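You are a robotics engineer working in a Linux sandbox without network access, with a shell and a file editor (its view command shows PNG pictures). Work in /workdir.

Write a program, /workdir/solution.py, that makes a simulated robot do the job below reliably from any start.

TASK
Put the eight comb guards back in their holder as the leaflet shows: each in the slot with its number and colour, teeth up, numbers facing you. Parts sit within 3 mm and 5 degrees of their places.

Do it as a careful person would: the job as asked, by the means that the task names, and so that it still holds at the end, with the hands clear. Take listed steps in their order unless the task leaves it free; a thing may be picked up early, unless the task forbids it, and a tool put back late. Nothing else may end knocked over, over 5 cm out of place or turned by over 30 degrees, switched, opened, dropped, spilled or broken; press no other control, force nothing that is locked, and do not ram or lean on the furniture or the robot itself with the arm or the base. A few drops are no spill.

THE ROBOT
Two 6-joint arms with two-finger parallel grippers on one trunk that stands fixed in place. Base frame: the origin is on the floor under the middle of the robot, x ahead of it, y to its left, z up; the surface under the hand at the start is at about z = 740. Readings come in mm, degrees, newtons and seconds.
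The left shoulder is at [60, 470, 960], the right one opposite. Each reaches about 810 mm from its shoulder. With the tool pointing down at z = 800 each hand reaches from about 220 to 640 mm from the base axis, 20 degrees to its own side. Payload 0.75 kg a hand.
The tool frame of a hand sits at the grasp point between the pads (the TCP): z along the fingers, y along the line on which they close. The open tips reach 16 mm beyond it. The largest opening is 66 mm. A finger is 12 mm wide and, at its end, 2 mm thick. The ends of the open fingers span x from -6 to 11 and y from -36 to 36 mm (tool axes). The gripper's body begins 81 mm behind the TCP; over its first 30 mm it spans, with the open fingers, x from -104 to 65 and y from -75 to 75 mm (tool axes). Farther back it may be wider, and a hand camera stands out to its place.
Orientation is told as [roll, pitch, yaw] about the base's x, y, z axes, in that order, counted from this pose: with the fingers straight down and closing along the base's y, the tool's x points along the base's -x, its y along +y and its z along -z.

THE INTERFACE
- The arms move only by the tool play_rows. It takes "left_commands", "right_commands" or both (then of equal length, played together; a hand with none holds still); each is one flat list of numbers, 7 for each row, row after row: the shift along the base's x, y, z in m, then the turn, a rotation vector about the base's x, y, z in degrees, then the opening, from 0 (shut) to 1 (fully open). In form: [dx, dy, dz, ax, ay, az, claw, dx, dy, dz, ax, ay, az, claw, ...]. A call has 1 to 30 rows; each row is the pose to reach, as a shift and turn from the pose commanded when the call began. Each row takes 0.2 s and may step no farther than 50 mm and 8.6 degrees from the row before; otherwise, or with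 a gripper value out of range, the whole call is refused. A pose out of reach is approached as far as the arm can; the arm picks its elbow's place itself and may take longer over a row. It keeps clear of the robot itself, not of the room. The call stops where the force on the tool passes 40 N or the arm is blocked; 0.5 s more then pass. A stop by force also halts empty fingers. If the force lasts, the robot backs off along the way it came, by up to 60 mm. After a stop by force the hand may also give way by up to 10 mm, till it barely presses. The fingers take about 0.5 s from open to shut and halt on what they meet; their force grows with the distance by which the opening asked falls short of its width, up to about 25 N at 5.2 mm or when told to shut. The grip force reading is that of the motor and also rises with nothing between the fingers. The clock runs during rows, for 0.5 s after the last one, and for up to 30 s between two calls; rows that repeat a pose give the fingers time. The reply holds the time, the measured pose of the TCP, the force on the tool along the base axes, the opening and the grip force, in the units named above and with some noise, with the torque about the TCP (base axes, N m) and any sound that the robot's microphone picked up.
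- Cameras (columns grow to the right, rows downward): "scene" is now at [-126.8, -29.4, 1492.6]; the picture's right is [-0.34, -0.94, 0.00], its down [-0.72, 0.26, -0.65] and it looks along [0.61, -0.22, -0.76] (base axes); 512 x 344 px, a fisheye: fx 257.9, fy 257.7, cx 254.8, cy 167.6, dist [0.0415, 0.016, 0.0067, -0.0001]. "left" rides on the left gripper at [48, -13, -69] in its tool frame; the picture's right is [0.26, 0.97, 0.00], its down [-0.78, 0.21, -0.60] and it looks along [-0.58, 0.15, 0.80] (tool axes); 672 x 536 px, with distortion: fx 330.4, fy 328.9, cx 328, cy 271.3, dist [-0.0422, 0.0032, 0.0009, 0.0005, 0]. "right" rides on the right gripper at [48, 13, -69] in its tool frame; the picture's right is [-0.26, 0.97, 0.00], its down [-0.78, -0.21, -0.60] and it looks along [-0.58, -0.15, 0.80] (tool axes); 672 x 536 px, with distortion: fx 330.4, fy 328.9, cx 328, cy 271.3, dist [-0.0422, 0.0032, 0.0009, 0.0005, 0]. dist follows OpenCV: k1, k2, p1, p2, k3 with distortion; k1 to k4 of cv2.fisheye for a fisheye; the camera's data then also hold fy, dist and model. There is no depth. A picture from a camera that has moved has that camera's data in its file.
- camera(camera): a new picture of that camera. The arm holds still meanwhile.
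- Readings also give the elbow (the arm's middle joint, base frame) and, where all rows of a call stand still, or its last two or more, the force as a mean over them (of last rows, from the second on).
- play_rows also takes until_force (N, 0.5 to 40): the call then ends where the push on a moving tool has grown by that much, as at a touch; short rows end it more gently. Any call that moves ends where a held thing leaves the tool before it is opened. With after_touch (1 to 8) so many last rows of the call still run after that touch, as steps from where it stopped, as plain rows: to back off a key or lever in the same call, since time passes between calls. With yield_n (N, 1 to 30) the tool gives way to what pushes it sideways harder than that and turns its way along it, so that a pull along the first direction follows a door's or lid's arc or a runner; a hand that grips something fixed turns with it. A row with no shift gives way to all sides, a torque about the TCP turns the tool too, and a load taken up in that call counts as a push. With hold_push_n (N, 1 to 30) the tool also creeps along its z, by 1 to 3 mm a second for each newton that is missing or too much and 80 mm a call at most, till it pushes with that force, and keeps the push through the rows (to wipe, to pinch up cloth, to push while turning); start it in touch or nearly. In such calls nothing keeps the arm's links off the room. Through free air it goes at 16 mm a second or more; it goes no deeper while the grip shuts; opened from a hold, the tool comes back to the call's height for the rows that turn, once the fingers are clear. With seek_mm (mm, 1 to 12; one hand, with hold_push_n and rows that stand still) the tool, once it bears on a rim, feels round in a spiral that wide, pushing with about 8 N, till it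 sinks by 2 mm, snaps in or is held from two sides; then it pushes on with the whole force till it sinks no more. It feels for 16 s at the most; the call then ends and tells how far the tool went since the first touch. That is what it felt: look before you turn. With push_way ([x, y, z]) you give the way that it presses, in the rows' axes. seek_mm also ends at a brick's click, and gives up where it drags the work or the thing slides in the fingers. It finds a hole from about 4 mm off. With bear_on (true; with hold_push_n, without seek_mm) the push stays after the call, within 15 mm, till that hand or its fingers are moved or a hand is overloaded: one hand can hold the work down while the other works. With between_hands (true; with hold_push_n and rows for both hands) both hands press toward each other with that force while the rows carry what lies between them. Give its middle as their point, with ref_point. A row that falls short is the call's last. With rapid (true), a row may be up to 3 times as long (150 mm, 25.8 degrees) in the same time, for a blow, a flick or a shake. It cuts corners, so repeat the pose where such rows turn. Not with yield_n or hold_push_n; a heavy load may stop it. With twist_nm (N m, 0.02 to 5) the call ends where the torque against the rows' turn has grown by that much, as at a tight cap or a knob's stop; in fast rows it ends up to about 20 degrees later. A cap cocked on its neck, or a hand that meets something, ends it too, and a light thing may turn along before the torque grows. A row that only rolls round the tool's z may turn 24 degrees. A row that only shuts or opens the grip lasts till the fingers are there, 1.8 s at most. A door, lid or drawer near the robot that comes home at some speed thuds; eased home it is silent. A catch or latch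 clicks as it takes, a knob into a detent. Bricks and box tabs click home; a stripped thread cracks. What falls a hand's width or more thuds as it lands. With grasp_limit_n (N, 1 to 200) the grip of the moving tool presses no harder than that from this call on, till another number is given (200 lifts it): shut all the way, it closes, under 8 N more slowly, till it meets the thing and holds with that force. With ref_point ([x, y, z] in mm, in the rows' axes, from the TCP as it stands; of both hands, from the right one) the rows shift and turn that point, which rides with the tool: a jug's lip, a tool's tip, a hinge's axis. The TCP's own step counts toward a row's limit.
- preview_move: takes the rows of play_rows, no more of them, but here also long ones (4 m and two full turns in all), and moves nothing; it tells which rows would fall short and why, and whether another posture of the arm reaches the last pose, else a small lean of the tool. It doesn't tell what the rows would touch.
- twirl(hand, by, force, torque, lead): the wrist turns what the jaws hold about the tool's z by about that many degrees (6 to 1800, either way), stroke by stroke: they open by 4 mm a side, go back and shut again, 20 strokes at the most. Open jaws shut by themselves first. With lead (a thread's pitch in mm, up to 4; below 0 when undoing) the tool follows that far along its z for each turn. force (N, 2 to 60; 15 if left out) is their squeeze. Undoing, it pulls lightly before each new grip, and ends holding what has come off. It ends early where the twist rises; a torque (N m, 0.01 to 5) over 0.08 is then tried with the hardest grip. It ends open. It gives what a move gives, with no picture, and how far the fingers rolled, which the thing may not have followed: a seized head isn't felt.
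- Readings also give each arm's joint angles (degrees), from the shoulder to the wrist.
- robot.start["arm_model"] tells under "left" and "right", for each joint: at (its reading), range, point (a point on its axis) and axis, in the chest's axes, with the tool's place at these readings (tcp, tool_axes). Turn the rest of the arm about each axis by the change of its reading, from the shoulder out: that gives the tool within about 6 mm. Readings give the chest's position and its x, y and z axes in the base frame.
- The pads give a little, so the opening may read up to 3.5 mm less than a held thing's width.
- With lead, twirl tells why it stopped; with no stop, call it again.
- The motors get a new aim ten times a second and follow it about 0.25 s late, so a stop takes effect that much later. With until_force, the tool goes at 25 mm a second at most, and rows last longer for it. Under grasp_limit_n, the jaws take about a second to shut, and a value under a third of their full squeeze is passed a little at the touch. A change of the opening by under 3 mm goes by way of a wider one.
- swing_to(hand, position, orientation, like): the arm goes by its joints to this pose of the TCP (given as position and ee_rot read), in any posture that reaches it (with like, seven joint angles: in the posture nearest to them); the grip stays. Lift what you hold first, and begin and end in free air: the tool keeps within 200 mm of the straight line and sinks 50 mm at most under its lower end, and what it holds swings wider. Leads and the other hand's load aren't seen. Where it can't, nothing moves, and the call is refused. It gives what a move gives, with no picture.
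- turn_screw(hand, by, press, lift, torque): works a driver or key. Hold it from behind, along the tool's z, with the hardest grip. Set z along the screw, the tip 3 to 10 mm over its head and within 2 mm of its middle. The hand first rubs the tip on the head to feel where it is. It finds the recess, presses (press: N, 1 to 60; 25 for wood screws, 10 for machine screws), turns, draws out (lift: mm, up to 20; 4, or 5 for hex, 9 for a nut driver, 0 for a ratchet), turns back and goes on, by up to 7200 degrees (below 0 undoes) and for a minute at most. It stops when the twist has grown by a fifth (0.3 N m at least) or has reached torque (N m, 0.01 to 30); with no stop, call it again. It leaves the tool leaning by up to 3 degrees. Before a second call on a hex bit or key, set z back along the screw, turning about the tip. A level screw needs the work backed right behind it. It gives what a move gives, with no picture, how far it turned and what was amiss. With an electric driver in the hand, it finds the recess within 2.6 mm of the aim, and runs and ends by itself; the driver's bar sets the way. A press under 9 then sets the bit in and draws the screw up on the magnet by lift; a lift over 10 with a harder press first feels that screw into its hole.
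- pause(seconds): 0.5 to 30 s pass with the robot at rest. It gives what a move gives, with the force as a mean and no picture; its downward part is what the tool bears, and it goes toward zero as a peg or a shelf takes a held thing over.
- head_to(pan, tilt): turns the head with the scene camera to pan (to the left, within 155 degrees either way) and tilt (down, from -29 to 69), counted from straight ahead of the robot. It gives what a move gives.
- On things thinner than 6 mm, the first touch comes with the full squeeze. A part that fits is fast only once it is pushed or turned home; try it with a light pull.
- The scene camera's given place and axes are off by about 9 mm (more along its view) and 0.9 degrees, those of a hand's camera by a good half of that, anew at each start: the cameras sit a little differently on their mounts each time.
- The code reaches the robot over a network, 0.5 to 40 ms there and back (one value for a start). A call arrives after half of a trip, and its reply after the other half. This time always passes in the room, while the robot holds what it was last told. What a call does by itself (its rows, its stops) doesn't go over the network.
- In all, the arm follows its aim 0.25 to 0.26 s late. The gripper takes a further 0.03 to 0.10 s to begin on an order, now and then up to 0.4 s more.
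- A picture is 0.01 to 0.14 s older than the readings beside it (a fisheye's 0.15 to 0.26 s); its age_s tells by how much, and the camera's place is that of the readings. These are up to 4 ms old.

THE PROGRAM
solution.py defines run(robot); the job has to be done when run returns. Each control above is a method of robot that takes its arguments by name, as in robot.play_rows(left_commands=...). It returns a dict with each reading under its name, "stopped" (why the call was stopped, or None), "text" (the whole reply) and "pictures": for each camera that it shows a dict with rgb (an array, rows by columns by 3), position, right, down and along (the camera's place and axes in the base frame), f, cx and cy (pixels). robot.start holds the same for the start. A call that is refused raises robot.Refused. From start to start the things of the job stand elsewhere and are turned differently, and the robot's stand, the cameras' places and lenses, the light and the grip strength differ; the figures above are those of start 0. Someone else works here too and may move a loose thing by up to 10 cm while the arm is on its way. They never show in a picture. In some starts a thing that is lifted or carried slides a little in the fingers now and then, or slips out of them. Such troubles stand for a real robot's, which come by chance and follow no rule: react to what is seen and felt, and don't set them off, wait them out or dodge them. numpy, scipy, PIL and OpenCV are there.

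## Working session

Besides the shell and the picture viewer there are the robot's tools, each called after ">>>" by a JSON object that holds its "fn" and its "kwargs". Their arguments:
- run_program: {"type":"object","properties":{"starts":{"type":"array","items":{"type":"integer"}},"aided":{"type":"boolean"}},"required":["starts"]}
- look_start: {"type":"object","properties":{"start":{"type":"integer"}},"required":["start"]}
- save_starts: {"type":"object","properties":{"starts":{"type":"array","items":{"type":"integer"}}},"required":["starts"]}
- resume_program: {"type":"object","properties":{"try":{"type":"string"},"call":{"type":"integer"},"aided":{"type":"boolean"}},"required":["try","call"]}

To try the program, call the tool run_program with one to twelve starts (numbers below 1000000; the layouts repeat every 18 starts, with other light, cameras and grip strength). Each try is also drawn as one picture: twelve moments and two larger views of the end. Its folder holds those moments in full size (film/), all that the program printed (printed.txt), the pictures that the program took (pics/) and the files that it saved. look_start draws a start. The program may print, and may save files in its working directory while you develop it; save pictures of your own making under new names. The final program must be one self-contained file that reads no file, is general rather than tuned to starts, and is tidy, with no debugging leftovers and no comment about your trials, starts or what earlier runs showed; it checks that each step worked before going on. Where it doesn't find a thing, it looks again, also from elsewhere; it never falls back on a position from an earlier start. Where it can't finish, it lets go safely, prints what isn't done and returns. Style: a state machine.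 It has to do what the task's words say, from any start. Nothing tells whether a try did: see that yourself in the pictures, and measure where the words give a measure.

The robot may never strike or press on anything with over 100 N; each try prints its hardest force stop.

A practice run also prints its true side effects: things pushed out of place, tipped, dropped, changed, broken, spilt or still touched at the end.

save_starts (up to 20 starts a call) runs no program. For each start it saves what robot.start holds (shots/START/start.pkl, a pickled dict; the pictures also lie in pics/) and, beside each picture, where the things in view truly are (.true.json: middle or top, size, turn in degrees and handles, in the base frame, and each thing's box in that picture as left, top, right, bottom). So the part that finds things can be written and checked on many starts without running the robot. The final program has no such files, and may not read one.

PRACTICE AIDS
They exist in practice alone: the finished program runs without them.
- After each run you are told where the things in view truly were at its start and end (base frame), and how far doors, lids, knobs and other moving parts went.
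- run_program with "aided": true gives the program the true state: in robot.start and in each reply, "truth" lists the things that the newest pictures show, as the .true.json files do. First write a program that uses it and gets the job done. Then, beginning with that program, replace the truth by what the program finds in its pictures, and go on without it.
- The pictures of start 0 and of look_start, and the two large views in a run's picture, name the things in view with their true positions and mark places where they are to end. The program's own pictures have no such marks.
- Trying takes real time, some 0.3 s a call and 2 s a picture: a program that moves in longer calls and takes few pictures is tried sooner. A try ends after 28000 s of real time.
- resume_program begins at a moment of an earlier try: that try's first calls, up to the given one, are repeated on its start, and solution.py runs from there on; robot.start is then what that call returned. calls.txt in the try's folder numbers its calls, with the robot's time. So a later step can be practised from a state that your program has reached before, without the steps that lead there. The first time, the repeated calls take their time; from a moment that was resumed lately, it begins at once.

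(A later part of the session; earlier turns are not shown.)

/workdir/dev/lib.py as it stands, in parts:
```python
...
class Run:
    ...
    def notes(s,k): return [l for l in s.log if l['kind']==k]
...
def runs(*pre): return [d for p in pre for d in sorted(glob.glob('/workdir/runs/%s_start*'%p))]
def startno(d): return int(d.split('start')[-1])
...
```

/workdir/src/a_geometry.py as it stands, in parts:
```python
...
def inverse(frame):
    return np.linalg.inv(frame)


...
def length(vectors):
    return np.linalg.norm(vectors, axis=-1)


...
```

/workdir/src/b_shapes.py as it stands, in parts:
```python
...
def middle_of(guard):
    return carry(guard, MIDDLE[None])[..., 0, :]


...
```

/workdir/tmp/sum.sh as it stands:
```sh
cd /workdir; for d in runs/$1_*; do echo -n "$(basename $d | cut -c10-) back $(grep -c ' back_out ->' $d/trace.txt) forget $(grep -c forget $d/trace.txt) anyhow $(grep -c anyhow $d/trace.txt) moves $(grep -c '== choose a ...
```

```bash
cd /workdir && export OMP_NUM_THREADS=1 OPENBLAS_NUM_THREADS=1 && sh tmp/sum.sh 029; grep -n -B14 -A25 "forget" runs/029_start181/trace.txt | cut -c1-200 | head -80; cat tmp/vc.py; cat dev/log.py | head -80
```

```text
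172 back 0 forget 0 anyhow 0 moves 15 overs 30 search 49 74 
173 back 0 forget 0 anyhow 0 moves 12 overs 32 search 55 88 
174 back 0 forget 0 anyhow 0 moves 13 overs 30 search 52 77 
175 back 0 forget 0 anyhow 0 moves 12 overs 27 search 53 78 
176 back 0 forget 0 anyhow 0 moves 13 overs 30 search 51 81 
177 back 0 forget 0 anyhow 0 moves 13 overs 31 search 53 77 
178 back 0 forget 0 anyhow 0 moves 13 overs 31 search 54 86 
179 back 1 forget 0 anyhow 0 moves 12 overs 35 search 52 75 
180 back 0 forget 1 anyhow 0 moves 13 overs 28 search 63 90 
181 back 0 forget 1 anyhow 0 moves 15 overs 27 search 52 89 309 
182 back 1 forget 0 anyhow 0 moves 13 overs 36 search 50 83 
183 back 0 forget 0 anyhow 0 moves 11 overs 27 search 52 73 
203-287   over (0, 0) -0.1 -0.0 -0.2 0.5 -0.2 0.6 False q 44.8 77.5
204-287 lower -> release 0s 
205-290    holder 290 0.59/829 0.1 0.1 -0.0 -0.2 -0.1 -0.7
206-290    track 290 yellow 0.68/267 -0.1 -1.3 0.0 -0.0 -0.2 0.4 0.1s
207-290    track 290 yellow 0.44/279 -0.3 10.3 0.4 1.3 -0.1 2.6 0.1s
208-290   seat yellow True
209-290 release -> overview 0s 
210-294 overview -> choose 0s 
211-294 == choose approach teal left W-10@30u o62 >(360,80) [1.3]  2s
212-297    track 297 teal 0.33/335 -0.1 0.1 0.2 0.8 -0.2 -2.1 0.6s
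213-297    track 297 teal 0.19/304 -0.0 0.1 -0.5 1.2 -0.1 -0.8 0.1s
214-298 approach -> grip 1s 
215-299    track 299 teal 0.28/393 -0.0 0.1 0.1 -0.0 0.0 -0.1 0.6s
216-299    track 299 teal 0.16/357 0.0 0.0 -0.5 1.2 -0.0 -1.9 0.1s
217:299   forget teal
218-299    fits_at 299 teal 0.28 lead 0.12 427.7 48.5 763.9 up -0.0 -0.0 1.0 4.4s
219-299 !! grip Setback("the teal guard isn't where it was")
220-303 recover -> overview 0s 
221-307 overview -> search 0s 
222-309    fits_at 309 teal 0.63 lead 0.37 427.4 48.5 763.8 up -0.0 -0.0 1.0 0.7s
223-309   found teal
224-309 search -> choose 1s 
225-309 == choose approach teal left W-20@30o o62 >(360,80) [1.4]  2s
226-315    track 315 teal 0.44/202 -0.1 0.1 -0.3 -0.6 -0.5 -1.9 0.5s
227-315    track 315 teal 0.33/200 -0.0 0.2 0.0 1.4 0.0 2.4 0.1s
228-316 approach -> grip 1s 
229-317    track 317 teal 0.54/207 -0.1 0.1 -0.1 -0.1 -0.1 0.1 0.5s
230-317    track 317 teal 0.21/208 0.0 0.1 2.9 0.8 -0.3 -2.3 0.1s
231-321    track 321 teal 0.60/191 0.5 -1.1 0.0 0.0 0.2 -0.7 0.1s
232-321 grip -> carry 1s open 42.8
233-324    track 324 teal 0.56/190 0.1 0.0 0.1 0.0 0.0 0.1 1.0s
234-324 carry -> set_down 1s teal left W-21@30o o62 >(360,80) [0.0]
235-326    track 326 teal 0.55/189 -0.1 -0.0 0.0 -0.0 -0.0 -0.1 0.9s
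236-328 set_down -> release 1s dz -2.7
237-331    track 331 teal 0.45/215 0.1 0.0 -0.7 -0.2 -0.5 -3.3 0.5s
238-331    track 331 teal 0.34/206 0.0 -0.0 0.6 1.6 0.1 1.1 0.1s
239-331 release -> overview 1s 
240-335 overview -> choose 0s 
241-335 == choose approach teal left W55@38u o62 >SLOT [0.2]  0s
242-339    track 339 teal 0.69/317 0.4 0.1 0.4 -0.6 0.2 -3.0 0.1s
"""vc.py START:CALL ... close crops around the last fit, with and without the overlay"""
import sys; sys.path.insert(0,'dev')
from lib import *
ims=[]
for a in sys.argv[1:]:
    s,n=a.split(':'); n=int(n); R=Run(sorted(glob.glob('/workdir/runs/*_start'+s))[-1]); p=R.pic(n)
    f=max([f for f in R.notes('fit') if f['n']==n],key=lambda f:f['share']); c=p.project(middle_of(f['pose'])[None])[0]
    half=int(48*330/length(middle_of(f['pose'])-p.camera[:3,3]))
    im,sc,org=crop(p,c,half,400,.6); draw(im,p,guard_shape(f['what']),f['pose'],sc=sc,org=org,rad=14)
    cv2.putText(im,'%s %.2f'%(a,f['share']),(5,20),0,.6,(0,255,0),2); ims.append(im)
sheet(ims,3,'tmp/t1.png')
# ---- dev tracing
def _d(m):
    if m is None or m.grasp is None: return str(m)
    h=m.grasp.hold; p=carry(h,PINCH[None])[0]; w=m.grasp.opening!=NARROW
    return '%s %s %s%d@%d%s o%d >%s'%(NAMES[m.number],m.arm.name,'W' if w else 'T',round(np.degrees(np.arctan2(h[0 if w else 1,2],-h[2,2]))),round(p[2]),'u' if h[2,0]<0 else 'o',m.grasp.opening,'SLOT' if m.to_slot else '(%d,%d%s)'%(*m.target[:2,3],'' if m.target[2,2]>.9 else 'lie'))+' [%.1f]'%m.cost
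_T=open('trace.txt','w'); _R=[None]
def tr(*a): print('%3d'%_R[0].n,*a,file=_T,flush=True)
def _wrap(cls,name,after):
    f=getattr(cls,name)
    def g(s,*a,**k):
        t=_tm.process_time()
        try: r=f(s,*a,**k)
        except Exception as e:
            if cls is Job and not a: tr('!!',name,repr(e))
            raise
        after(s,a,k,r,_tm.process_time()-t); return r
    g.__name__=name; setattr(cls,name,g)
_f1=lambda v:' '.join('%.1f'%x for x in v)
for _n in 'find_holder calibrate overview search approach grip carry set_down line_up lower back_out release recover inspect'.split():
    _wrap(Job,_n,lambda s,a,k,r,t,n=_n:(tr(n,'->',r and r.__name__,'%.0fs'%t,_d(s.move) if n=='carry' else ('open %.1f'%s.move.arm.opening if n=='grip' else ('dz %.1f'%s.height_in_slot() if n=='set_down' else ''))),note('state',name=n,n=_R[0].n,room=s.room and dict(H=s.room.holder,L=s.room.leaflet,sides=s.room.sides,G=dict(s.room.guards),seated=set(s.room.seated)))))
_wrap(Job,'choose',lambda s,a,k,r,t:tr('== choose',r.__name__,_d(s.move),'*' if s.waiting else '','%.0fs'%t))
def _trk(s,a,k,r,t):
    tr('   track',s.picture.n,NAMES[s.number],'%.2f/%d'%(r.share,r.seen),_f1(gap(a[0]@shift(MIDDLE),r.pose@shift(MIDDLE))),'%.1fs'%t); note('fit',n=s.picture.n,what=s.number,pose=r.pose,expected=a[0],share=r.share,blockers=[(b.corners,p) for b,p in s.blockers],wood=s.picture.wood)
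_wrap(Spotter,'track',_trk)
_wrap(Spotter,'search_anyhow',lambda s,a,k,r,t:tr('   anyhow',s.picture.n,NAMES[s.number],'%.2f'%r.share,_f1(middle_of(r.pose)),_f1(r.pose[2,:3]),'%.0fs'%t))
def _fa(s,a,k,r,t):
    tr('   fits_at',a[0].n,NAMES[a[1]],'%.2f lead %.2f'%(r[0].share,r[1]),_f1(middle_of(r[0].pose)),'up',_f1(r[0].pose[2,:3]),'%.1fs'%t); note('fit',n=a[0].n,what=a[1],pose=r[0].pose,share=r[0].share,wood=a[0].wood)
_wrap(Job,'fits_at',_fa)
_wrap(Job,'hold_over_slot',lambda s,a,k,r,t:tr('  over',a,_f1(r[0]),r[1],'q',_f1(s.move.arm.joints[1:3])))
_wrap(Job,'check_seat',lambda s,a,k,r,t:tr('  seat',NAMES[a[1]],r))
_wrap(Job,'believes',lambda s,a,k,r,t:r and tr('  found',NAMES[a[1]]))
_wrap(Job,'forget',lambda s,a,k,r,t:tr('  forget',NAMES[a[0]]))
_wrap(Job,'learn_faults',lambda s,a,k,r,t:tr('  faults',len(r),_f1(s.room.holder[:2,3])))
_fs=fit_shape
def fit_shape(picture,shape,place,*a,**k):
    r=_fs(picture,shape,place,*a,**k)
    if shape is holder_shape() and k.get('level'):
        tr('   holder',picture.n,'%.2f/%d'%(r.share,r.seen),_f1(gap(place,r.pose))); note('hfit',n=picture.n,pose=r.pose)
    return r
def run(robot):
    robot=Rec(robot); _R[0]=robot
    try: Job(robot).run()
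    finally: dump(); print('cpu %.0f'%_tm.process_time())
```

```bash
cd /workdir && export OMP_NUM_THREADS=1 OPENBLAS_NUM_THREADS=1 && python tmp/vc.py 181:297 181:299 181:309 181:315 181:317 181:331; grep -n -B6 -A6 "forget" runs/029_start180/trace.txt | cut -c1-200; cat src/d_finding.py
```

```text
19- 83   found pink
20- 85    fits_at 85 white 0.77 lead 0.36 381.0 48.3 763.4 up 0.0 -0.0 1.0 0.8s
21- 85   found white
22- 85    holder 85 0.78/973 -0.0 0.1 -0.0 -0.1 -0.1 0.5
23- 85    track 85 teal 0.31/211 -7.1 0.2 -0.9 -5.3 -7.1 -3.2 0.6s
24- 85    track 85 teal 0.21/244 0.4 3.6 -0.1 0.1 0.7 1.6 0.1s
25: 85   forget teal
26- 85   seat teal False
27- 85    fits_at 85 teal 0.50 lead 0.24 456.8 79.6 765.6 up 0.0 -0.0 1.0 3.5s
28- 90    fits_at 90 teal 0.58 lead 0.13 456.2 80.8 763.9 up -0.0 -0.0 1.0 3.3s
29- 90   found teal
30- 90 search -> choose 24s 
31- 90 == choose approach orange left W30@38u o62 >SLOT [0.3]  1s

# ---------------------------------------------------------------- finding things

# Shares of a shape's edges that a picture has to bear out.
SURE, LIKELY, FAINT = 0.62, 0.42, 0.3


def table_colours(picture):
    """Colours of the table top in this picture."""
    grid = np.stack(np.meshgrid(np.arange(220, 660, 15), np.arange(-520, 520, 15), [TABLE]), -1).reshape(-1, 3)
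    ahead = angle_between(grid - picture.camera[:3, 3], picture.camera[:3, 2]) < 60
    pixels = picture.project(grid[ahead])
    colours = sample(picture.light, pixels[picture.shows(pixels)])
    return colours[colours[:, 0] > 1.5 * colours[:, 2]]


def lay_flat(picture, place, height):
    """The pose on the table that looks most like this one, judged at this height over its underside."""
    x, y, _ = picture.place_of(picture.project(carry(place, height * Z[None])), TABLE + height)[0]
    return on_table(x, y, np.degrees(np.arctan2(place[1, 0], place[0, 0])))


def find_fixture(picture, shape, colour, height):
    """The pose of the holder or the leaflet in the scene picture, and the score of the match."""
    tries = [slide_shape(picture, shape, on_table(x, y, 0), 22, colour=colour)
             for x in range(400, 800, 110) for y in range(-330, 331, 110)]
    for yaws in (np.arange(-30, 31, 5), np.arange(-3, 4)):
        score, place = max(tries, key=lambda found: found[0])
        place = lay_flat(picture, place, height)
        tries = [slide_shape(picture, shape, place @ pose(about(Z, yaw)), 6, colour=colour) for yaw in yaws]
    score, place = max(tries, key=lambda found: found[0])
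    return lay_flat(picture, place, height), score


def dark(picture):
    return ramp(picture.light[..., 0] / picture.wood[0], 0.4, 0.2) * picture.clear


def paper(picture):
    red, _, blue = np.moveaxis(picture.light / picture.wood, -1, 0)
    return ramp(blue, 1.3, 1.7) * ramp(red, 0.4, 0.6) * picture.clear


def find_fixtures(picture):
    return (find_fixture(picture, holder_shape(), dark(picture), 25),
            find_fixture(picture, leaflet_shape(), paper(picture), 0))


def sight_holder(picture, expected):
    """The holder in a hand's picture, where it may be some centimetres and degrees from the expected pose.

    Its edges look much the same one slot farther along, so each label has to show its own colour.
    """
    def labels_met(place):
        pixels = picture.project(carry(place, np.array([label(number) for number in range(WHITE)])))
        return picture.shows(pixels) @ np.array([sample(colour, pixel) for colour, pixel in zip(colours, pixels)])

    colours = [picture.colour(number) for number in range(WHITE)]
    shape, body, ray = holder_shape(), dark(picture), unit(expected[:3, 3] - picture.camera[:3, 3])
    tries = [slide_shape(picture, shape, shift(farther * ray) @ expected @ pose(about(Z, yaw)), 110, colour=body)
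             for farther in (-40, -20, 0, 20, 40) for yaw in (-5, 0, 5)]
    best = Fit(expected, 0, 0)
    for _, place in sorted(tries, key=lambda found: -found[0])[:5]:
        place = fit_shape(picture, shape, place, (24, 16, 10, 6), (6, 30)).pose
        place = slide_shape(picture, shape, place, 15, colour=body)[1]
        place = fit_shape(picture, shape, place, (8, 6, 4, 3), (4, 15)).pose
        place = max(place @ shift(np.outer((0, -PITCH, PITCH), Y)), key=labels_met)
        fit = fit_shape(picture, shape, place, (5, 3, 2, 2), (4, 15))
        if fit.share > best.share and labels_met(fit.pose) > 1.3:
            best = fit
        if best.share > 0.65:
            break
    return best


def sight_leaflet(pictures, expected):
    """The leaflet's pose that the hands' pictures together bear out best; its printed frames can pass for its edge."""
    tries = [(0, expected)]
    for nearer in (0, 12, 24, 36):
        place = expected @ shift(-nearer * X)
        for reaches in ((20, 12, 8, 5, 3), (12, 8, 5, 3), (5, 3, 3)):
            fits = [fit_shape(picture, leaflet_shape(), place, reaches, (2, 12), level=True) for picture in pictures]
            fits = [fit for fit in fits if fit.share > 0.5 and fit.seen > 25]
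            if len(fits) > 2:
                place = place @ nudge(np.median([gap(place, fit.pose) for fit in fits], 0) * (0, 0, 1, 1, 1, 0))
        tries.append((sum(fit.share * fit.seen for fit in fits), place))
    return max(tries, key=lambda found: found[0])[1]


def has_changed(before, after, solid, place):
    """Whether two pictures from one place differ where this solid is."""
    change = np.abs(cv2.blur(np.log((after.light + 0.01) / (before.light + 0.01)), (3, 3))).max(2)
    outline = after.outline(solid, place)
    return ((change > 0.3) * outline).sum() > 0.2 * outline.sum()


def free_width(picture, holder):
    """The y at which the bare table top ends to the right of the holder and to its left."""
    _, strength, brightness = picture.tint
    bare = ((strength < 0.27) & (brightness > 0.25)).astype(np.float32)
    ends = []
    for side in (-1, 1):
        ys = holder[1, 3] + side * np.arange(300, 900, 10)
        grid = np.stack(np.meshgrid(np.arange(300, 701, 10), ys, [TABLE]), -1)[:, :, 0]
        taken = sample(bare, picture.project(grid)).mean(1) < 0.8
        closed = np.flatnonzero(np.convolve(np.r_[taken, np.ones(12)], np.ones(12), "valid") == 12)
        ends.append(ys[min(closed[0], len(ys) - 1)] - 40 * side)
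    return tuple(ends)


def patches(picture, number, room):
    """Points over the table that have this guard's colour, the largest patch first."""
    colour, height = picture.colour(number), 30
    for other in range(8):
        colour *= 1 - picture.outline(LABEL, room.slot(other))
    if number == WHITE:
        colour *= 1 - picture.outline(LEAFLET_SOLID, room.leaflet)
        height = 50
    gaps = np.ones((3, 3) if picture.fisheye else (9, 9), np.uint8)
    mask = cv2.morphologyEx(np.uint8(colour > 0.4), cv2.MORPH_CLOSE, gaps)
    _, _, stats, centres = cv2.connectedComponentsWithStats(mask)
    found = []
    for pixels, centre in zip(stats[1:, cv2.CC_STAT_AREA], centres[1:]):
        point = picture.place_of(centre, TABLE + height)[0]
        area = pixels * (length(point - picture.camera[:3, 3]) / picture.focal[0]) ** 2
        if pixels > 6 and 100 < area < 6000 and room.has_room_at(point):
            found.append((area, point))
    return [point for _, point in sorted(found, key=lambda patch: -patch[0])]


def at_height(picture, place, height):
    """The same guard moved toward the camera or away from it till its middle is at this height."""
    middle = middle_of(place)
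    return shift(picture.place_of(picture.project(middle), height)[0] - middle) @ place


def turned(place, axis, angles, centre=None):
    """A guard turned about an axis of the room, through its middle unless a centre is given."""
    centre = middle_of(place) if centre is None else centre
    return shift(centre) @ pose(about(axis, angles)) @ shift(-centre) @ place


def unlike(first, second):
    """How many degrees and mm two poses of a guard are apart."""
    return length(gap(first, second)[:3]), length(middle_of(first) - middle_of(second))


def settled(number, place):
    """The pose of rest on the table that this one stands for, or this one if it is far from any."""
    for rest in rests(number):
        upright = (place @ inverse(rest))[:3, :3]
        resting = on_table(*middle_of(place)[:2], np.degrees(np.arctan2(upright[1, 0], upright[0, 0]))) @ rest
        if max(unlike(place, resting)) < 8:
            return resting
    return place


class Spotter:
    """Finds the pose of one guard in one picture, behind the blockers."""

    def __init__(self, picture, number, blockers):
        self.picture, self.number, self.blockers = picture, number, blockers
        self.shape, self.eye = guard_shape(number), picture.camera[:3, 3]
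        self.colour = picture.colour(number) * (0.4 if number == WHITE else 1)

    def pixels(self, place, mm):
        return int(mm * self.picture.focal[0] / length(middle_of(place) - self.eye)) + 2

    def slide(self, places, mm, count):
        """The best of these poses, each slid across the view by up to so many mm."""
        tries = []
        for place in places:
            reach = self.pixels(place, mm)
            score, moved = slide_shape(self.picture, self.shape, place, reach, self.blockers, self.colour)
            tries.append((score, shift(middle_of(moved) - middle_of(place)) @ place))
        return [place for _, place in sorted(tries, key=lambda found: -found[0])[:count]]

    def fit(self, places, level):
        """Fits from these poses, the best first."""
        fits = [fit_shape(self.picture, self.shape, place, (self.pixels(place, 2), self.pixels(place, 1.2), 3, 2, 2),
                          (4, 4), self.blockers, level) for place in places]
        return sorted(fits, key=lambda fit: -fit.share)

    def deeper(self, place, depths):
        return shift(np.outer(depths, unit(middle_of(place) - self.eye))) @ place

    def track(self, expected, axis, angles, level=False, enough=0.55, play=np.inf):
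        """The guard near where it is expected.

        It may have turned about the axis by these angles, and shifted along it by play.
        """
        def best_of(places):
            fits = [fit for fit in self.fit(places, level)
                    if abs((middle_of(fit.pose) - middle_of(expected)) @ axis) < play]
            return fits[0] if fits else Fit(expected, 0, 0)

        best = best_of([expected] + self.slide([expected], 10, 1))
        if best.share < enough:
            places = [place for one in turned(expected, axis, np.array(angles))
                      for place in self.deeper(one, (-12, -6, 0, 6, 12))]
            best = max(best, best_of(self.slide(places, 22, 5)), key=lambda fit: fit.share)
        return best

    def either_way_round(self, fit, level=False):
        """This fit, or the one with front and back swapped if that is clearly better: small guards look much alike."""
        if self.number > 2:
            return fit
        other = self.track(fit.pose @ pose(about(Z, 180)), Z, (0,), level, enough=0)
        return other if other.share > fit.share + 0.06 else fit

    def search(self, point, ways):
        """Fits of the guard near this point, resting on the table in one of these ways."""
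        def lower(places):
            return [at_height(self.picture, place, TABLE + middle_of(rest)[2]) for place in places]

        fits = []
        for rest in ways:
            places = lower(turned(shift(point - middle_of(rest)) @ rest, Z, np.arange(0, 360, 10)))
            for place in lower(self.slide(places, 28, 6)):
                fits += self.fit(lower(self.slide(turned(place, Z, np.array([-4, 0, 4])), 6, 1)), level=True)
        return sorted(fits, key=lambda fit: -fit.share)

    def search_anyhow(self, point, guesses):
        """The best fit of the guard near this point or these earlier guesses, however it lies or leans on things."""
        chance, body = np.random.default_rng(0), Bodies(guard_solids(self.number))
        supports = self.blockers + [(TABLE_SOLID, shift(TABLE * Z))]

        def supported(places):
            along = np.array([self.deeper(place, np.arange(-90, 70, 3)) for place in places])
            touching = body.clearance(along, supports, 0) < -2
            return along[np.arange(len(along)), np.maximum(touching.argmax(1) - 1, 0)]

        places = pose(Rotation.from_quat(chance.normal(size=(1200, 4))).as_matrix(), point) @ shift(-MIDDLE)
        places = list(supported(self.slide(supported(places), 22, 14))) + guesses[-3:]
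        for spread in (9, 5, 3):
            places = [self.slide([place] + [turned(one, unit(chance.normal(size=3)), spread * chance.normal(1.2, 0.6))
                                            for one in self.deeper(place, chance.normal(0, spread, 16))], 6, 1)[0]
                      for place in places]
        return max(self.fit(places, level=False),
                   key=lambda fit: fit.share * (fit.seen > 150) * (body.clearance(fit.pose, supports) > -9))

    def bears_out(self, fit):
        """Whether this fit of a guard that was expected there is good enough; a weak one needs the colour too."""
        return fit.share > LIKELY + 0.08 or (fit.share > FAINT and self.has_its_colour(fit.pose))

    def has_its_colour(self, place):
        """Whether the guard's own colour is the main one within its outline; white may look like the table."""
        outline = self.picture.outline(guard_hull(self.number), place) * self.picture.clear
        amounts = [(self.picture.colour(other) * outline).sum() / (outline.sum() + 1) for other in range(WHITE)]
        return max(amounts) < 0.15 if self.number == WHITE else amounts[self.number] > max(0.6 * max(amounts), 0.015)
```

View /workdir/tmp/t1.png

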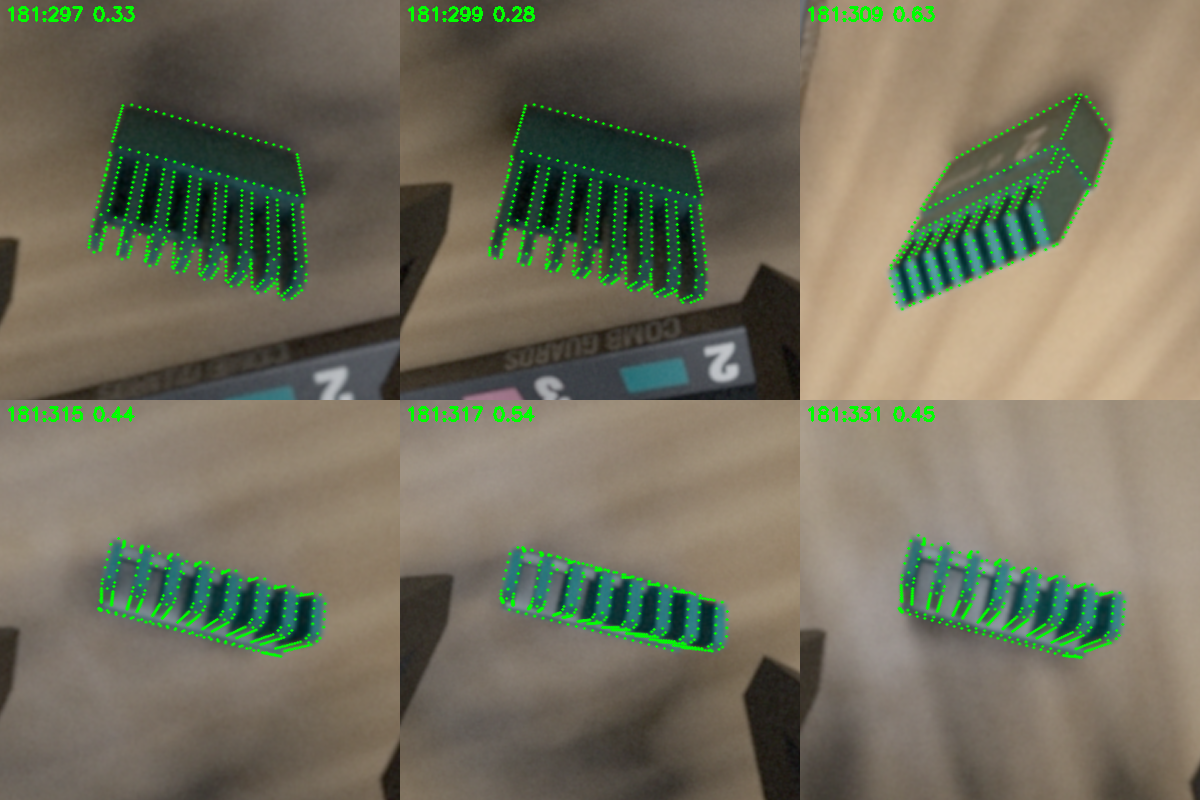

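```bash
cd /workdir && export OMP_NUM_THREADS=1 OPENBLAS_NUM_THREADS=1 && ls runs/029_start181 | head -20; sed -n 1,60p dev/lib.py
```

```text
calls.txt
film
film.png
log.pkl
pics
printed.txt
solution.py
trace.txt
import glob as _g, pickle, json, sys, time, os
for _f in sorted(_g.glob('/workdir/src/*.py')): exec(compile(open(_f).read(),_f,'exec'))
np.set_printoptions(precision=2,suppress=True,linewidth=170)
def gam(a,g=.75): return (255*(np.clip(a,0,255)/255.)**g).astype(np.uint8)
def oldpics(run):
    out=[]
    for l in pickle.load(open(run+'/log.pkl','rb')):
        if l['kind']=='pic':
            p=l['r']['pictures'][l['hand']]; p['hand']=l['hand']; p['truth']=l['r'].get('truth'); p['last']=l['last']; out.append(p)
    return out
def readpose(r,h): return pose(Rotation.from_euler('xyz',r[h+'_ee_rot'],degrees=True).as_matrix()@DOWN,r[h+'_position'])
def image(pic,g=.75): return gam(255*pic.light**(1/2.2),g)
def draw(im,pic,shape,place,col=(0,255,0),sc=1,org=(0,0),blockers=(),rad=10):
    pts,_,_=visible_edges(pic,shape,place,blockers); uv=(pic.project(carry(place,pts))-org+.5)*sc-.5
    for u in uv: cv2.circle(im,(int(u[0]*16),int(u[1]*16)),rad,col,-1,cv2.LINE_AA,4)
def sheet(ims,cols,name='tmp/t0.png'):
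    h=max(i.shape[0] for i in ims); w=max(i.shape[1] for i in ims)
    S=np.zeros((h*((len(ims)-1)//cols+1),w*cols,3),np.uint8)
    for k,i in enumerate(ims): S[k//cols*h:k//cols*h+i.shape[0],k%cols*w:k%cols*w+i.shape[1]]=i
    cv2.imwrite('/workdir/'+name,S[...,::-1])
def crop(pic,c,half,size,g=.75):
    org=np.round(np.array(c)-half).astype(int); sc=size/(2*half)
    M=np.array([[sc,0,(.5-org[0])*sc-.5],[0,sc,(.5-org[1])*sc-.5]])
    return cv2.warpAffine(image(pic,g),M,(size,size),flags=cv2.INTER_CUBIC),sc,org
def truth_guards(truth):
    out={}
    for t in truth or []:
        nm=t['name'].split()[0]
        if nm in NAMES: out[NAMES.index(nm)]=t
    return out
class Run:
    def __init__(s,d):
        s.d=d if d.startswith('/') else '/workdir/runs/'+d; s.log=pickle.load(open(s.d+'/log.pkl','rb'))
        s.calls={l['n']:l for l in s.log if 'r' in l}; s.looks=[l for l in s.log if l['kind']=='look']
        s.files=dict(zip([n for n,l in s.calls.items() if l['kind']=='camera'],sorted([f for f in _g.glob(s.d+'/pics/*.png') if '/000_' not in f],key=lambda f:int(os.path.basename(f).split('_')[0]))))
    def notes(s,k): return [l for l in s.log if l['kind']==k]
    def data(s,n):
        c=s.calls[n]['args']['camera']; d=dict(s.calls[n]['r']['pictures'][c]); d['rgb']=cv2.imread(s.files[n])[...,::-1]; return d
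    def pic(s,l,tool=None):
        if isinstance(l,int):
            m=[k for k in s.looks if k['n']==l]
            if not m: return Picture(s.data(l))
            l=m[0]
        tool=l['tool'] if tool is None else tool
        p=Picture(s.data(l['n']),tool@l['mount']); p.blank_fingers(tool,l['opening']); return p
def caldata():
    D={}
    for k in (0,1): D.update(pickle.load(open(f'/workdir/tmp/c1_{k}.pkl','rb')))
    return D
def viewdata():
    D={}
    for k in (0,1): D.update(pickle.load(open(f'/workdir/tmp/c2_{k}.pkl','rb')))
    return D
def calpic(R,k,camera):
    l=[a for a in R.looks if a['n']==k]
    if l: return R.pic(l[0],camera@inverse(l[0]['mount']))
    p=R.pic(k); p.camera=camera; return p
import glob
def runs(*pre): return [d for p in pre for d in sorted(glob.glob('/workdir/runs/%s_start*'%p))]
def startno(d): return int(d.split('start')[-1])
```

```bash
cd /workdir && export OMP_NUM_THREADS=1 OPENBLAS_NUM_THREADS=1 && cat > tmp/s3.py <<'E'
import sys; sys.path.insert(0,'dev')
from lib import *
import collections
L=collections.defaultdict(list)
for d in runs('021','022','026','027','028','029'):
    R=Run(d); st=[s for s in R.notes('state') if s['name']=='search' and s['room'] and len(s['room']['G'])==8]
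    if not st: continue
    r=st[0]['room']; U=inverse(r['H'])
    L[startno(d)%18].append((startno(d),np.array([middle_of(U@r['G'][k])[:2] for k in range(8)]+[(U@r['L'])[:2,3]])))
for k,v in sorted(L.items()):
    A=np.array([a for _,a in v]); m=np.median(A,0); dev=length(A-m)
    print(k,len(v),'max dev guards %.1f leaflet %.1f'%(dev[:,:8].max(),dev[:,8].max()),[(s,np.flatnonzero(e>12).tolist()) for (s,_),e in zip(v,dev) if e.max()>12])
E
python tmp/s3.py
```

```text
0 4 max dev guards 2.1 leaflet 0.6 []
1 4 max dev guards 1.9 leaflet 10.1 []
2 4 max dev guards 2.4 leaflet 0.7 []
3 4 max dev guards 4.3 leaflet 1.2 []
4 3 max dev guards 1.9 leaflet 2.3 []
5 2 max dev guards 1.0 leaflet 1.5 []
6 2 max dev guards 1.3 leaflet 1.5 []
7 2 max dev guards 0.8 leaflet 1.0 []
8 3 max dev guards 2.6 leaflet 1.8 []
9 2 max dev guards 1.8 leaflet 1.2 []
10 4 max dev guards 3.4 leaflet 2.6 []
11 4 max dev guards 4.1 leaflet 16.6 [(155, [8])]
12 5 max dev guards 2.2 leaflet 10.1 []
13 4 max dev guards 1.8 leaflet 3.2 []
14 4 max dev guards 1.5 leaflet 10.1 []
15 4 max dev guards 2.9 leaflet 22.6 [(141, [8])]
16 4 max dev guards 1.8 leaflet 3.4 []
17 4 max dev guards 1.9 leaflet 1.8 []
```

```bash
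cd /workdir && cat src/c_vision.py
```

```text
# ---------------------------------------------------------------- pictures

def ramp(values, zero, one):
    return np.clip((values - zero) / (one - zero), 0, 1)


def sample(image, pixels):
    """The image at any array of pixel positions."""
    flat = np.asarray(pixels, np.float32).reshape(-1, 2)
    rows = np.resize(flat, (len(flat) // 1024 + 1, 1024, 2)) if len(flat) else np.zeros((1, 1, 2), np.float32)
    values = cv2.remap(image, rows, None, cv2.INTER_LINEAR, borderMode=cv2.BORDER_REPLICATE)
    return values.reshape(-1, *image.shape[2:])[:len(flat)].reshape(np.shape(pixels)[:-1] + image.shape[2:])


def fill(mask, pixels, value=1):
    """Fill the convex outline of these pixel positions."""
    outline = cv2.convexHull(np.round(np.clip(pixels, -3000, 3000) * 8).astype(np.int32))
    cv2.fillConvexPoly(mask, outline, value, cv2.LINE_8, 3)


def doubled(directions):
    """Unit vectors at twice the angle, so that opposite directions are alike."""
    return np.c_[directions[:, 0] ** 2 - directions[:, 1] ** 2, 2 * directions.prod(1)]


class Picture:
    """A picture in linear light, with its lens and the best known pose of its camera."""

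    def __init__(self, data, camera=None):
        self.light = cv2.GaussianBlur((np.asarray(data["rgb"], np.float32) / 255) ** 2.2, (0, 0), 0.5)
        self.size = np.array(self.light.shape[1::-1])
        self.focal = np.array([data["f"], data["fy"]])
        self.centre = np.array([data["cx"], data["cy"]])
        self.distortion = np.array(data["dist"], float)
        self.fisheye = data["model"] == "fisheye"
        axes = Rotation.from_matrix(np.c_[data["right"], data["down"], data["along"]]).as_matrix()
        self.camera = pose(axes, data["position"]) if camera is None else camera
        self.clear = np.ones(self.light.shape[:2], np.float32)
        self.wood = None

    def project(self, points):
        """Pixel positions of points in the room."""
        local = (points - self.camera[:3, 3]) @ self.camera[:3, :3]
        flat = local[..., :2] / np.maximum(local[..., 2:], 1e-3)
        square, k = (flat ** 2).sum(-1, keepdims=True), self.distortion
        if self.fisheye:
            radius = np.sqrt(square) + 1e-9
            angle = np.arctan(radius)
            flat = flat / radius * angle * np.polyval([*k[::-1], 1], angle ** 2)
        else:
            square = np.minimum(square, 4)
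            skew = 2 * flat * (np.clip(flat, -2, 2) @ k[[3, 2]])[..., None] + square * k[[3, 2]]
            flat = flat * np.polyval([k[4], k[1], k[0], 1], square) + skew
        return flat * self.focal + self.centre

    def rays(self, pixels):
        matrix = np.vstack([np.c_[np.diag(self.focal), self.centre], Z])
        undo = cv2.fisheye.undistortPoints if self.fisheye else cv2.undistortPoints
        flat = undo(np.asarray(pixels, float).reshape(-1, 1, 2), matrix, self.distortion).reshape(-1, 2)
        return unit(np.c_[flat, np.ones(len(flat))]) @ self.camera[:3, :3].T

    def place_of(self, pixels, height):
        """The points at this height that the pixels show."""
        rays = self.rays(pixels)
        return self.camera[:3, 3] + rays * (height - self.camera[2, 3]) / np.minimum(rays[:, 2:], -1e-3)

    def shows(self, pixels, border=2):
        inside = ((pixels > border) & (pixels < self.size - 1 - border)).all(-1)
        return inside & (sample(self.clear, pixels) > 0.9)

    def outline(self, solid, place):
        """Where the picture shows this solid, as ones among zeros."""
        corners, mask = carry(place, solid.corners), np.zeros_like(self.clear)
        points = (corners + np.linspace(0, 1, 12)[:, None, None, None] * (corners[:, None] - corners)).reshape(-1, 3)
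        points = points[angle_between(points - self.camera[:3, 3], self.camera[:3, 2]) < 62]
        if len(points):
            fill(mask, self.project(points))
        return mask

    def blank_fingers(self, tool, opening):
        for tip, rear, outer in finger_edges(opening):
            along = np.linspace(-0.12, 2.3, 30)[:, None]
            points = np.r_[tip, rear[0] + along * (rear[1] - rear[0]), outer[0] + along * (outer[1] - outer[0])]
            fill(self.clear, self.project(carry(tool, points)), 0)
        self.clear = cv2.erode(self.clear, np.ones((5, 5), np.uint8))

    def normals(self, points, directions):
        """Pixel positions of edge points, and the directions across the edges."""
        pixels = self.project(points)
        along = unit(self.project(points + 0.05 * directions) - pixels)
        return pixels, along[:, ::-1] * (-1, 1)

    @cached_property
    def grain(self):
        """The direction of the edge at each pixel as a doubled angle, fading out where there is none."""
        shade = 255 * cv2.GaussianBlur(self.light + 0.004, (0, 0), 0.7) ** 0.45
        dx, dy = (cv2.Sobel(shade, -1, *order, scale=1 / 8) for order in ((1, 0), (0, 1)))
        field = np.stack([(dx * dx - dy * dy).sum(2), 2 * (dx * dy).sum(2)], -1)
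        return field * (self.clear / ((dx * dx + dy * dy).sum(2) + 40))[..., None]

    @cached_property
    def tint(self):
        """Each pixel's hue, how far its colour is from the table's, and how much brighter it is in blue."""
        relative = self.light / self.wood
        red, green, blue = np.moveaxis(np.log(relative + 0.01), -1, 0)
        return np.degrees(np.arctan2(blue - green, red - green)), np.hypot(red - green, blue - green), relative[..., 2]

    def colour(self, number):
        """One where the picture has this guard's colour, zero where it hasn't."""
        hue, strength, brightness = self.tint
        middle, spread, weakest = COLOURS[number]
        off_hue = np.abs((hue - middle + 180) % 360 - 180)
        match = ramp(off_hue, spread + 5, spread - 5) * ramp(strength, weakest, weakest + 0.25)
        if number == WHITE:
            near_edge = cv2.dilate(np.uint8(length(self.grain) > 0.6), np.ones((7, 7), np.uint8))
            match *= ramp(strength, 1.25, 1.05) * ramp(brightness, 1.2, 2.4) * near_edge
        return (match * self.clear).astype(np.float32)

    def find_edges(self, pixels, across, reach):
        """For each pixel, the offset to the likeliest edge within reach, and that edge's contrast."""
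        steps = np.arange(-reach - 2.5, reach + 2.51, 0.5)
        lines = pixels[:, None] + steps[:, None] * across[:, None]
        aside = across[:, None, ::-1] * (1.5, -1.5)
        profile = sum(sample(self.light, lines + k * aside) for k in (-1, 0, 1)) / 3
        slope = length(profile[:, 3:] - profile[:, :-3])
        level = (profile[:, :-7] + profile[:, 7:]).mean(2) / 2
        steps = steps[2:-5] + 0.75
        before, here, after = slope[:, 1:-3], slope[:, 2:-2], slope[:, 3:-1]
        contrast = 116 * here / (level + 0.004) ** 0.55 * ((here >= before) & (here > after))
        best = np.arange(len(pixels)), (contrast * np.exp(-0.5 * (steps / (0.6 * reach)) ** 2)).argmax(1)
        fine = 0.25 * (before - after)[best] / np.minimum((before - 2 * here + after)[best], -1e-9)
        offsets = steps[best[1]] + np.clip(fine, -0.5, 0.5)
        return offsets, contrast[best] * self.shows(pixels + offsets[:, None] * across)


# ---------------------------------------------------------------- fitting shapes

@dataclass
class Fit:
    """A shape's pose, how many of its edge points are in view, and the share of them that the picture bears out."""
    pose: np.ndarray
    seen: float
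    share: float


def visible_edges(picture, shape, place, blockers, everywhere=False):
    """Edge points, their directions (both in the shape's frame) and weights; blockers are (solid, pose)."""
    eye = picture.camera[:3, 3]
    seen = shape.seen_from(carry(inverse(place), eye[None])[0])
    points = carry(place, shape.edges[seen, 0])
    keep = (points - eye) @ picture.camera[:3, 2] > 0.45 * length(points - eye)
    keep &= everywhere | picture.shows(picture.project(points))
    for solid, frame in blockers:
        local = carry(inverse(frame), np.r_[[eye], points])
        keep &= ~solid.hides(local[0], local[1:], 0.8)
    return shape.edges[seen[keep], 0], shape.edges[seen[keep], 1], shape.weights[seen[keep]]


def slide_shape(picture, shape, place, reach, blockers=(), colour=None):
    """Slide the shape over the picture by up to reach pixels; gives the best score and its pose.

    colour is a map that is one where the picture has the shape's colour and zero elsewhere.
    """
    points, directions, weights = visible_edges(picture, shape, place, blockers, everywhere=True)
    pixels, across = picture.normals(carry(place, points), directions @ place[:3, :3].T)
    inside = (np.abs(pixels - picture.size / 2) < picture.size / 2 + reach).all(1)
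    if inside.sum() < 12:
        return -np.inf, place
    pixels, across, weights = pixels[inside], across[inside], weights[inside]
    band = 2 + int(np.ptp(pixels, axis=0).mean() / 16)
    corner = np.floor(pixels.min(0)).astype(int) - band - 1
    width, height = np.ceil(pixels.max(0)).astype(int) + band + 2 - corner
    stencil = np.zeros((height, width, 3), np.float32)
    columns, rows = np.round(pixels - corner).astype(int).T
    np.add.at(stencil[..., :2], (rows, columns), doubled(across) * (weights / weights.sum())[:, None])
    if colour is None:
        colour = np.zeros_like(picture.clear)
    else:
        outline = np.zeros((height, width), np.float32)
        for solid in shape.solids:
            fill(outline, picture.project(carry(place, solid.corners)) - corner)
        ring = cv2.dilate(outline, np.ones((2 * band + 1, 2 * band + 1), np.uint8)) - outline
        stencil[..., 2] = outline / max(outline.sum(), 1) - 0.7 * ring / max(ring.sum(), 1)
    cut, size = np.c_[np.eye(2), reach - corner], (int(width + 2 * reach), int(height + 2 * reach))
    window = np.dstack([cv2.warpAffine(layer, cut, size) for layer in (picture.grain, colour)])
    _, score, _, best = cv2.minMaxLoc(cv2.matchTemplate(window, stencil, cv2.TM_CCORR))
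    old, new = picture.rays(pixels.mean(0) + [(0, 0), np.subtract(best, reach)])
    eye = picture.camera[:3, 3]
    return score, shift(eye) @ pose(about(unit(np.cross(old, new)), angle_between(old, new))) @ shift(-eye) @ place


def fit_shape(picture, shape, place, reaches, doubt, blockers=(), level=False):
    """Pull the shape onto the picture's edges.

    doubt is how many degrees and mm the given place may be off; a level shape turns only about the vertical.
    """
    prior, first = np.diag(1 / np.repeat(doubt, 3) ** 2.0), place
    prior[:3, :3] += level * 30 * (np.eye(3) - np.outer(place[2, :3], place[2, :3]))
    for reach in reaches:
        points, directions, weights = visible_edges(picture, shape, place, blockers)
        if len(points) < 12:
            return Fit(first, 0, 0)
        pixels, across = picture.normals(carry(place, points), directions @ place[:3, :3].T)
        offsets, contrast = picture.find_edges(pixels, across, reach)
        found = pixels + offsets[:, None] * across
        trust = weights * ramp(contrast, 3, 18)
        for _ in range(3):
            room = carry(place, points)
            pixels = picture.project(room)
            misses = ((found - pixels) * across).sum(1)
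            slopes = ((picture.project(room + 0.01 * place.T[:3, None, :3]) - pixels) * across).sum(2).T * 100
            slopes = np.c_[np.radians(np.cross(points, slopes)), slopes]
            pull = trust / (1 + (misses / (0.2 * reach)) ** 2) / (0.5 * reach) ** 2
            step = np.linalg.solve(slopes.T @ (slopes * pull[:, None]) + prior,
                                   slopes.T @ (pull * misses) - prior @ gap(first, place))
            place = place @ nudge(step)
    # A point is met by an edge that runs its way; points that fall together in the picture count as one.
    aligned = (unit(sample(picture.grain, found)) * doubled(across)).sum(1)
    met = trust * np.exp(-2 * misses ** 2) * ramp(aligned, 0.6, 0.9)
    alone = 1 / np.exp(-cdist(pixels, pixels, "sqeuclidean") / 4.5).sum(1)
    return Fit(place, weights @ alone, met @ alone / (weights @ alone))


def calibrate_mount(side, shots):
    """A hand camera's true pose in the tool frame, from (picture, opening) pairs that show the fingers."""
    doubt = np.array([0.6, 0.6, 0.6, 5, 5, 7])
    parts = [np.linspace(0.1, 0.9, 8), np.linspace(0, 1, 25), np.linspace(0, 1, 25)] * 2
    models = []
    for _, opening in shots:
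        lines = finger_edges(opening).reshape(6, 2, 3)
        models.append((np.concatenate([a + np.outer(part, b - a) for (a, b), part in zip(lines, parts)]),
                       np.concatenate([np.tile(unit(b - a), (len(part), 1)) for (a, b), part in zip(lines, parts)])))

    def mount(step):
        for picture, _ in shots:
            picture.camera = inverse(nudge(step) @ inverse(nominal_mount(side)))
        return shots[0][0].camera

    def misses(step):
        mount(step)
        return np.concatenate([((found - picture.project(points)) * across).sum(1)
                               for picture, points, found, across, _ in edges])

    step = np.zeros(6)
    for reach in (40, 25, 15, 8, 4, 2):
        mount(step)
        edges = []
        for (picture, _), (points, directions) in zip(shots, models):
            pixels, across = picture.normals(points, directions)
            offsets, contrast = picture.find_edges(pixels, across, reach)
            edges.append((picture, points, pixels + offsets[:, None] * across, across, ramp(contrast, 8, 28)))
        trust = np.concatenate([edge[4] for edge in edges])
        step = least_squares(lambda x: np.r_[misses(x) * trust, x / doubt * reach / 2], step,
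                             loss="cauchy", f_scale=reach / 4).x
    return mount(step), np.mean((np.abs(misses(step)) < 0.7) & (trust > 0))
```

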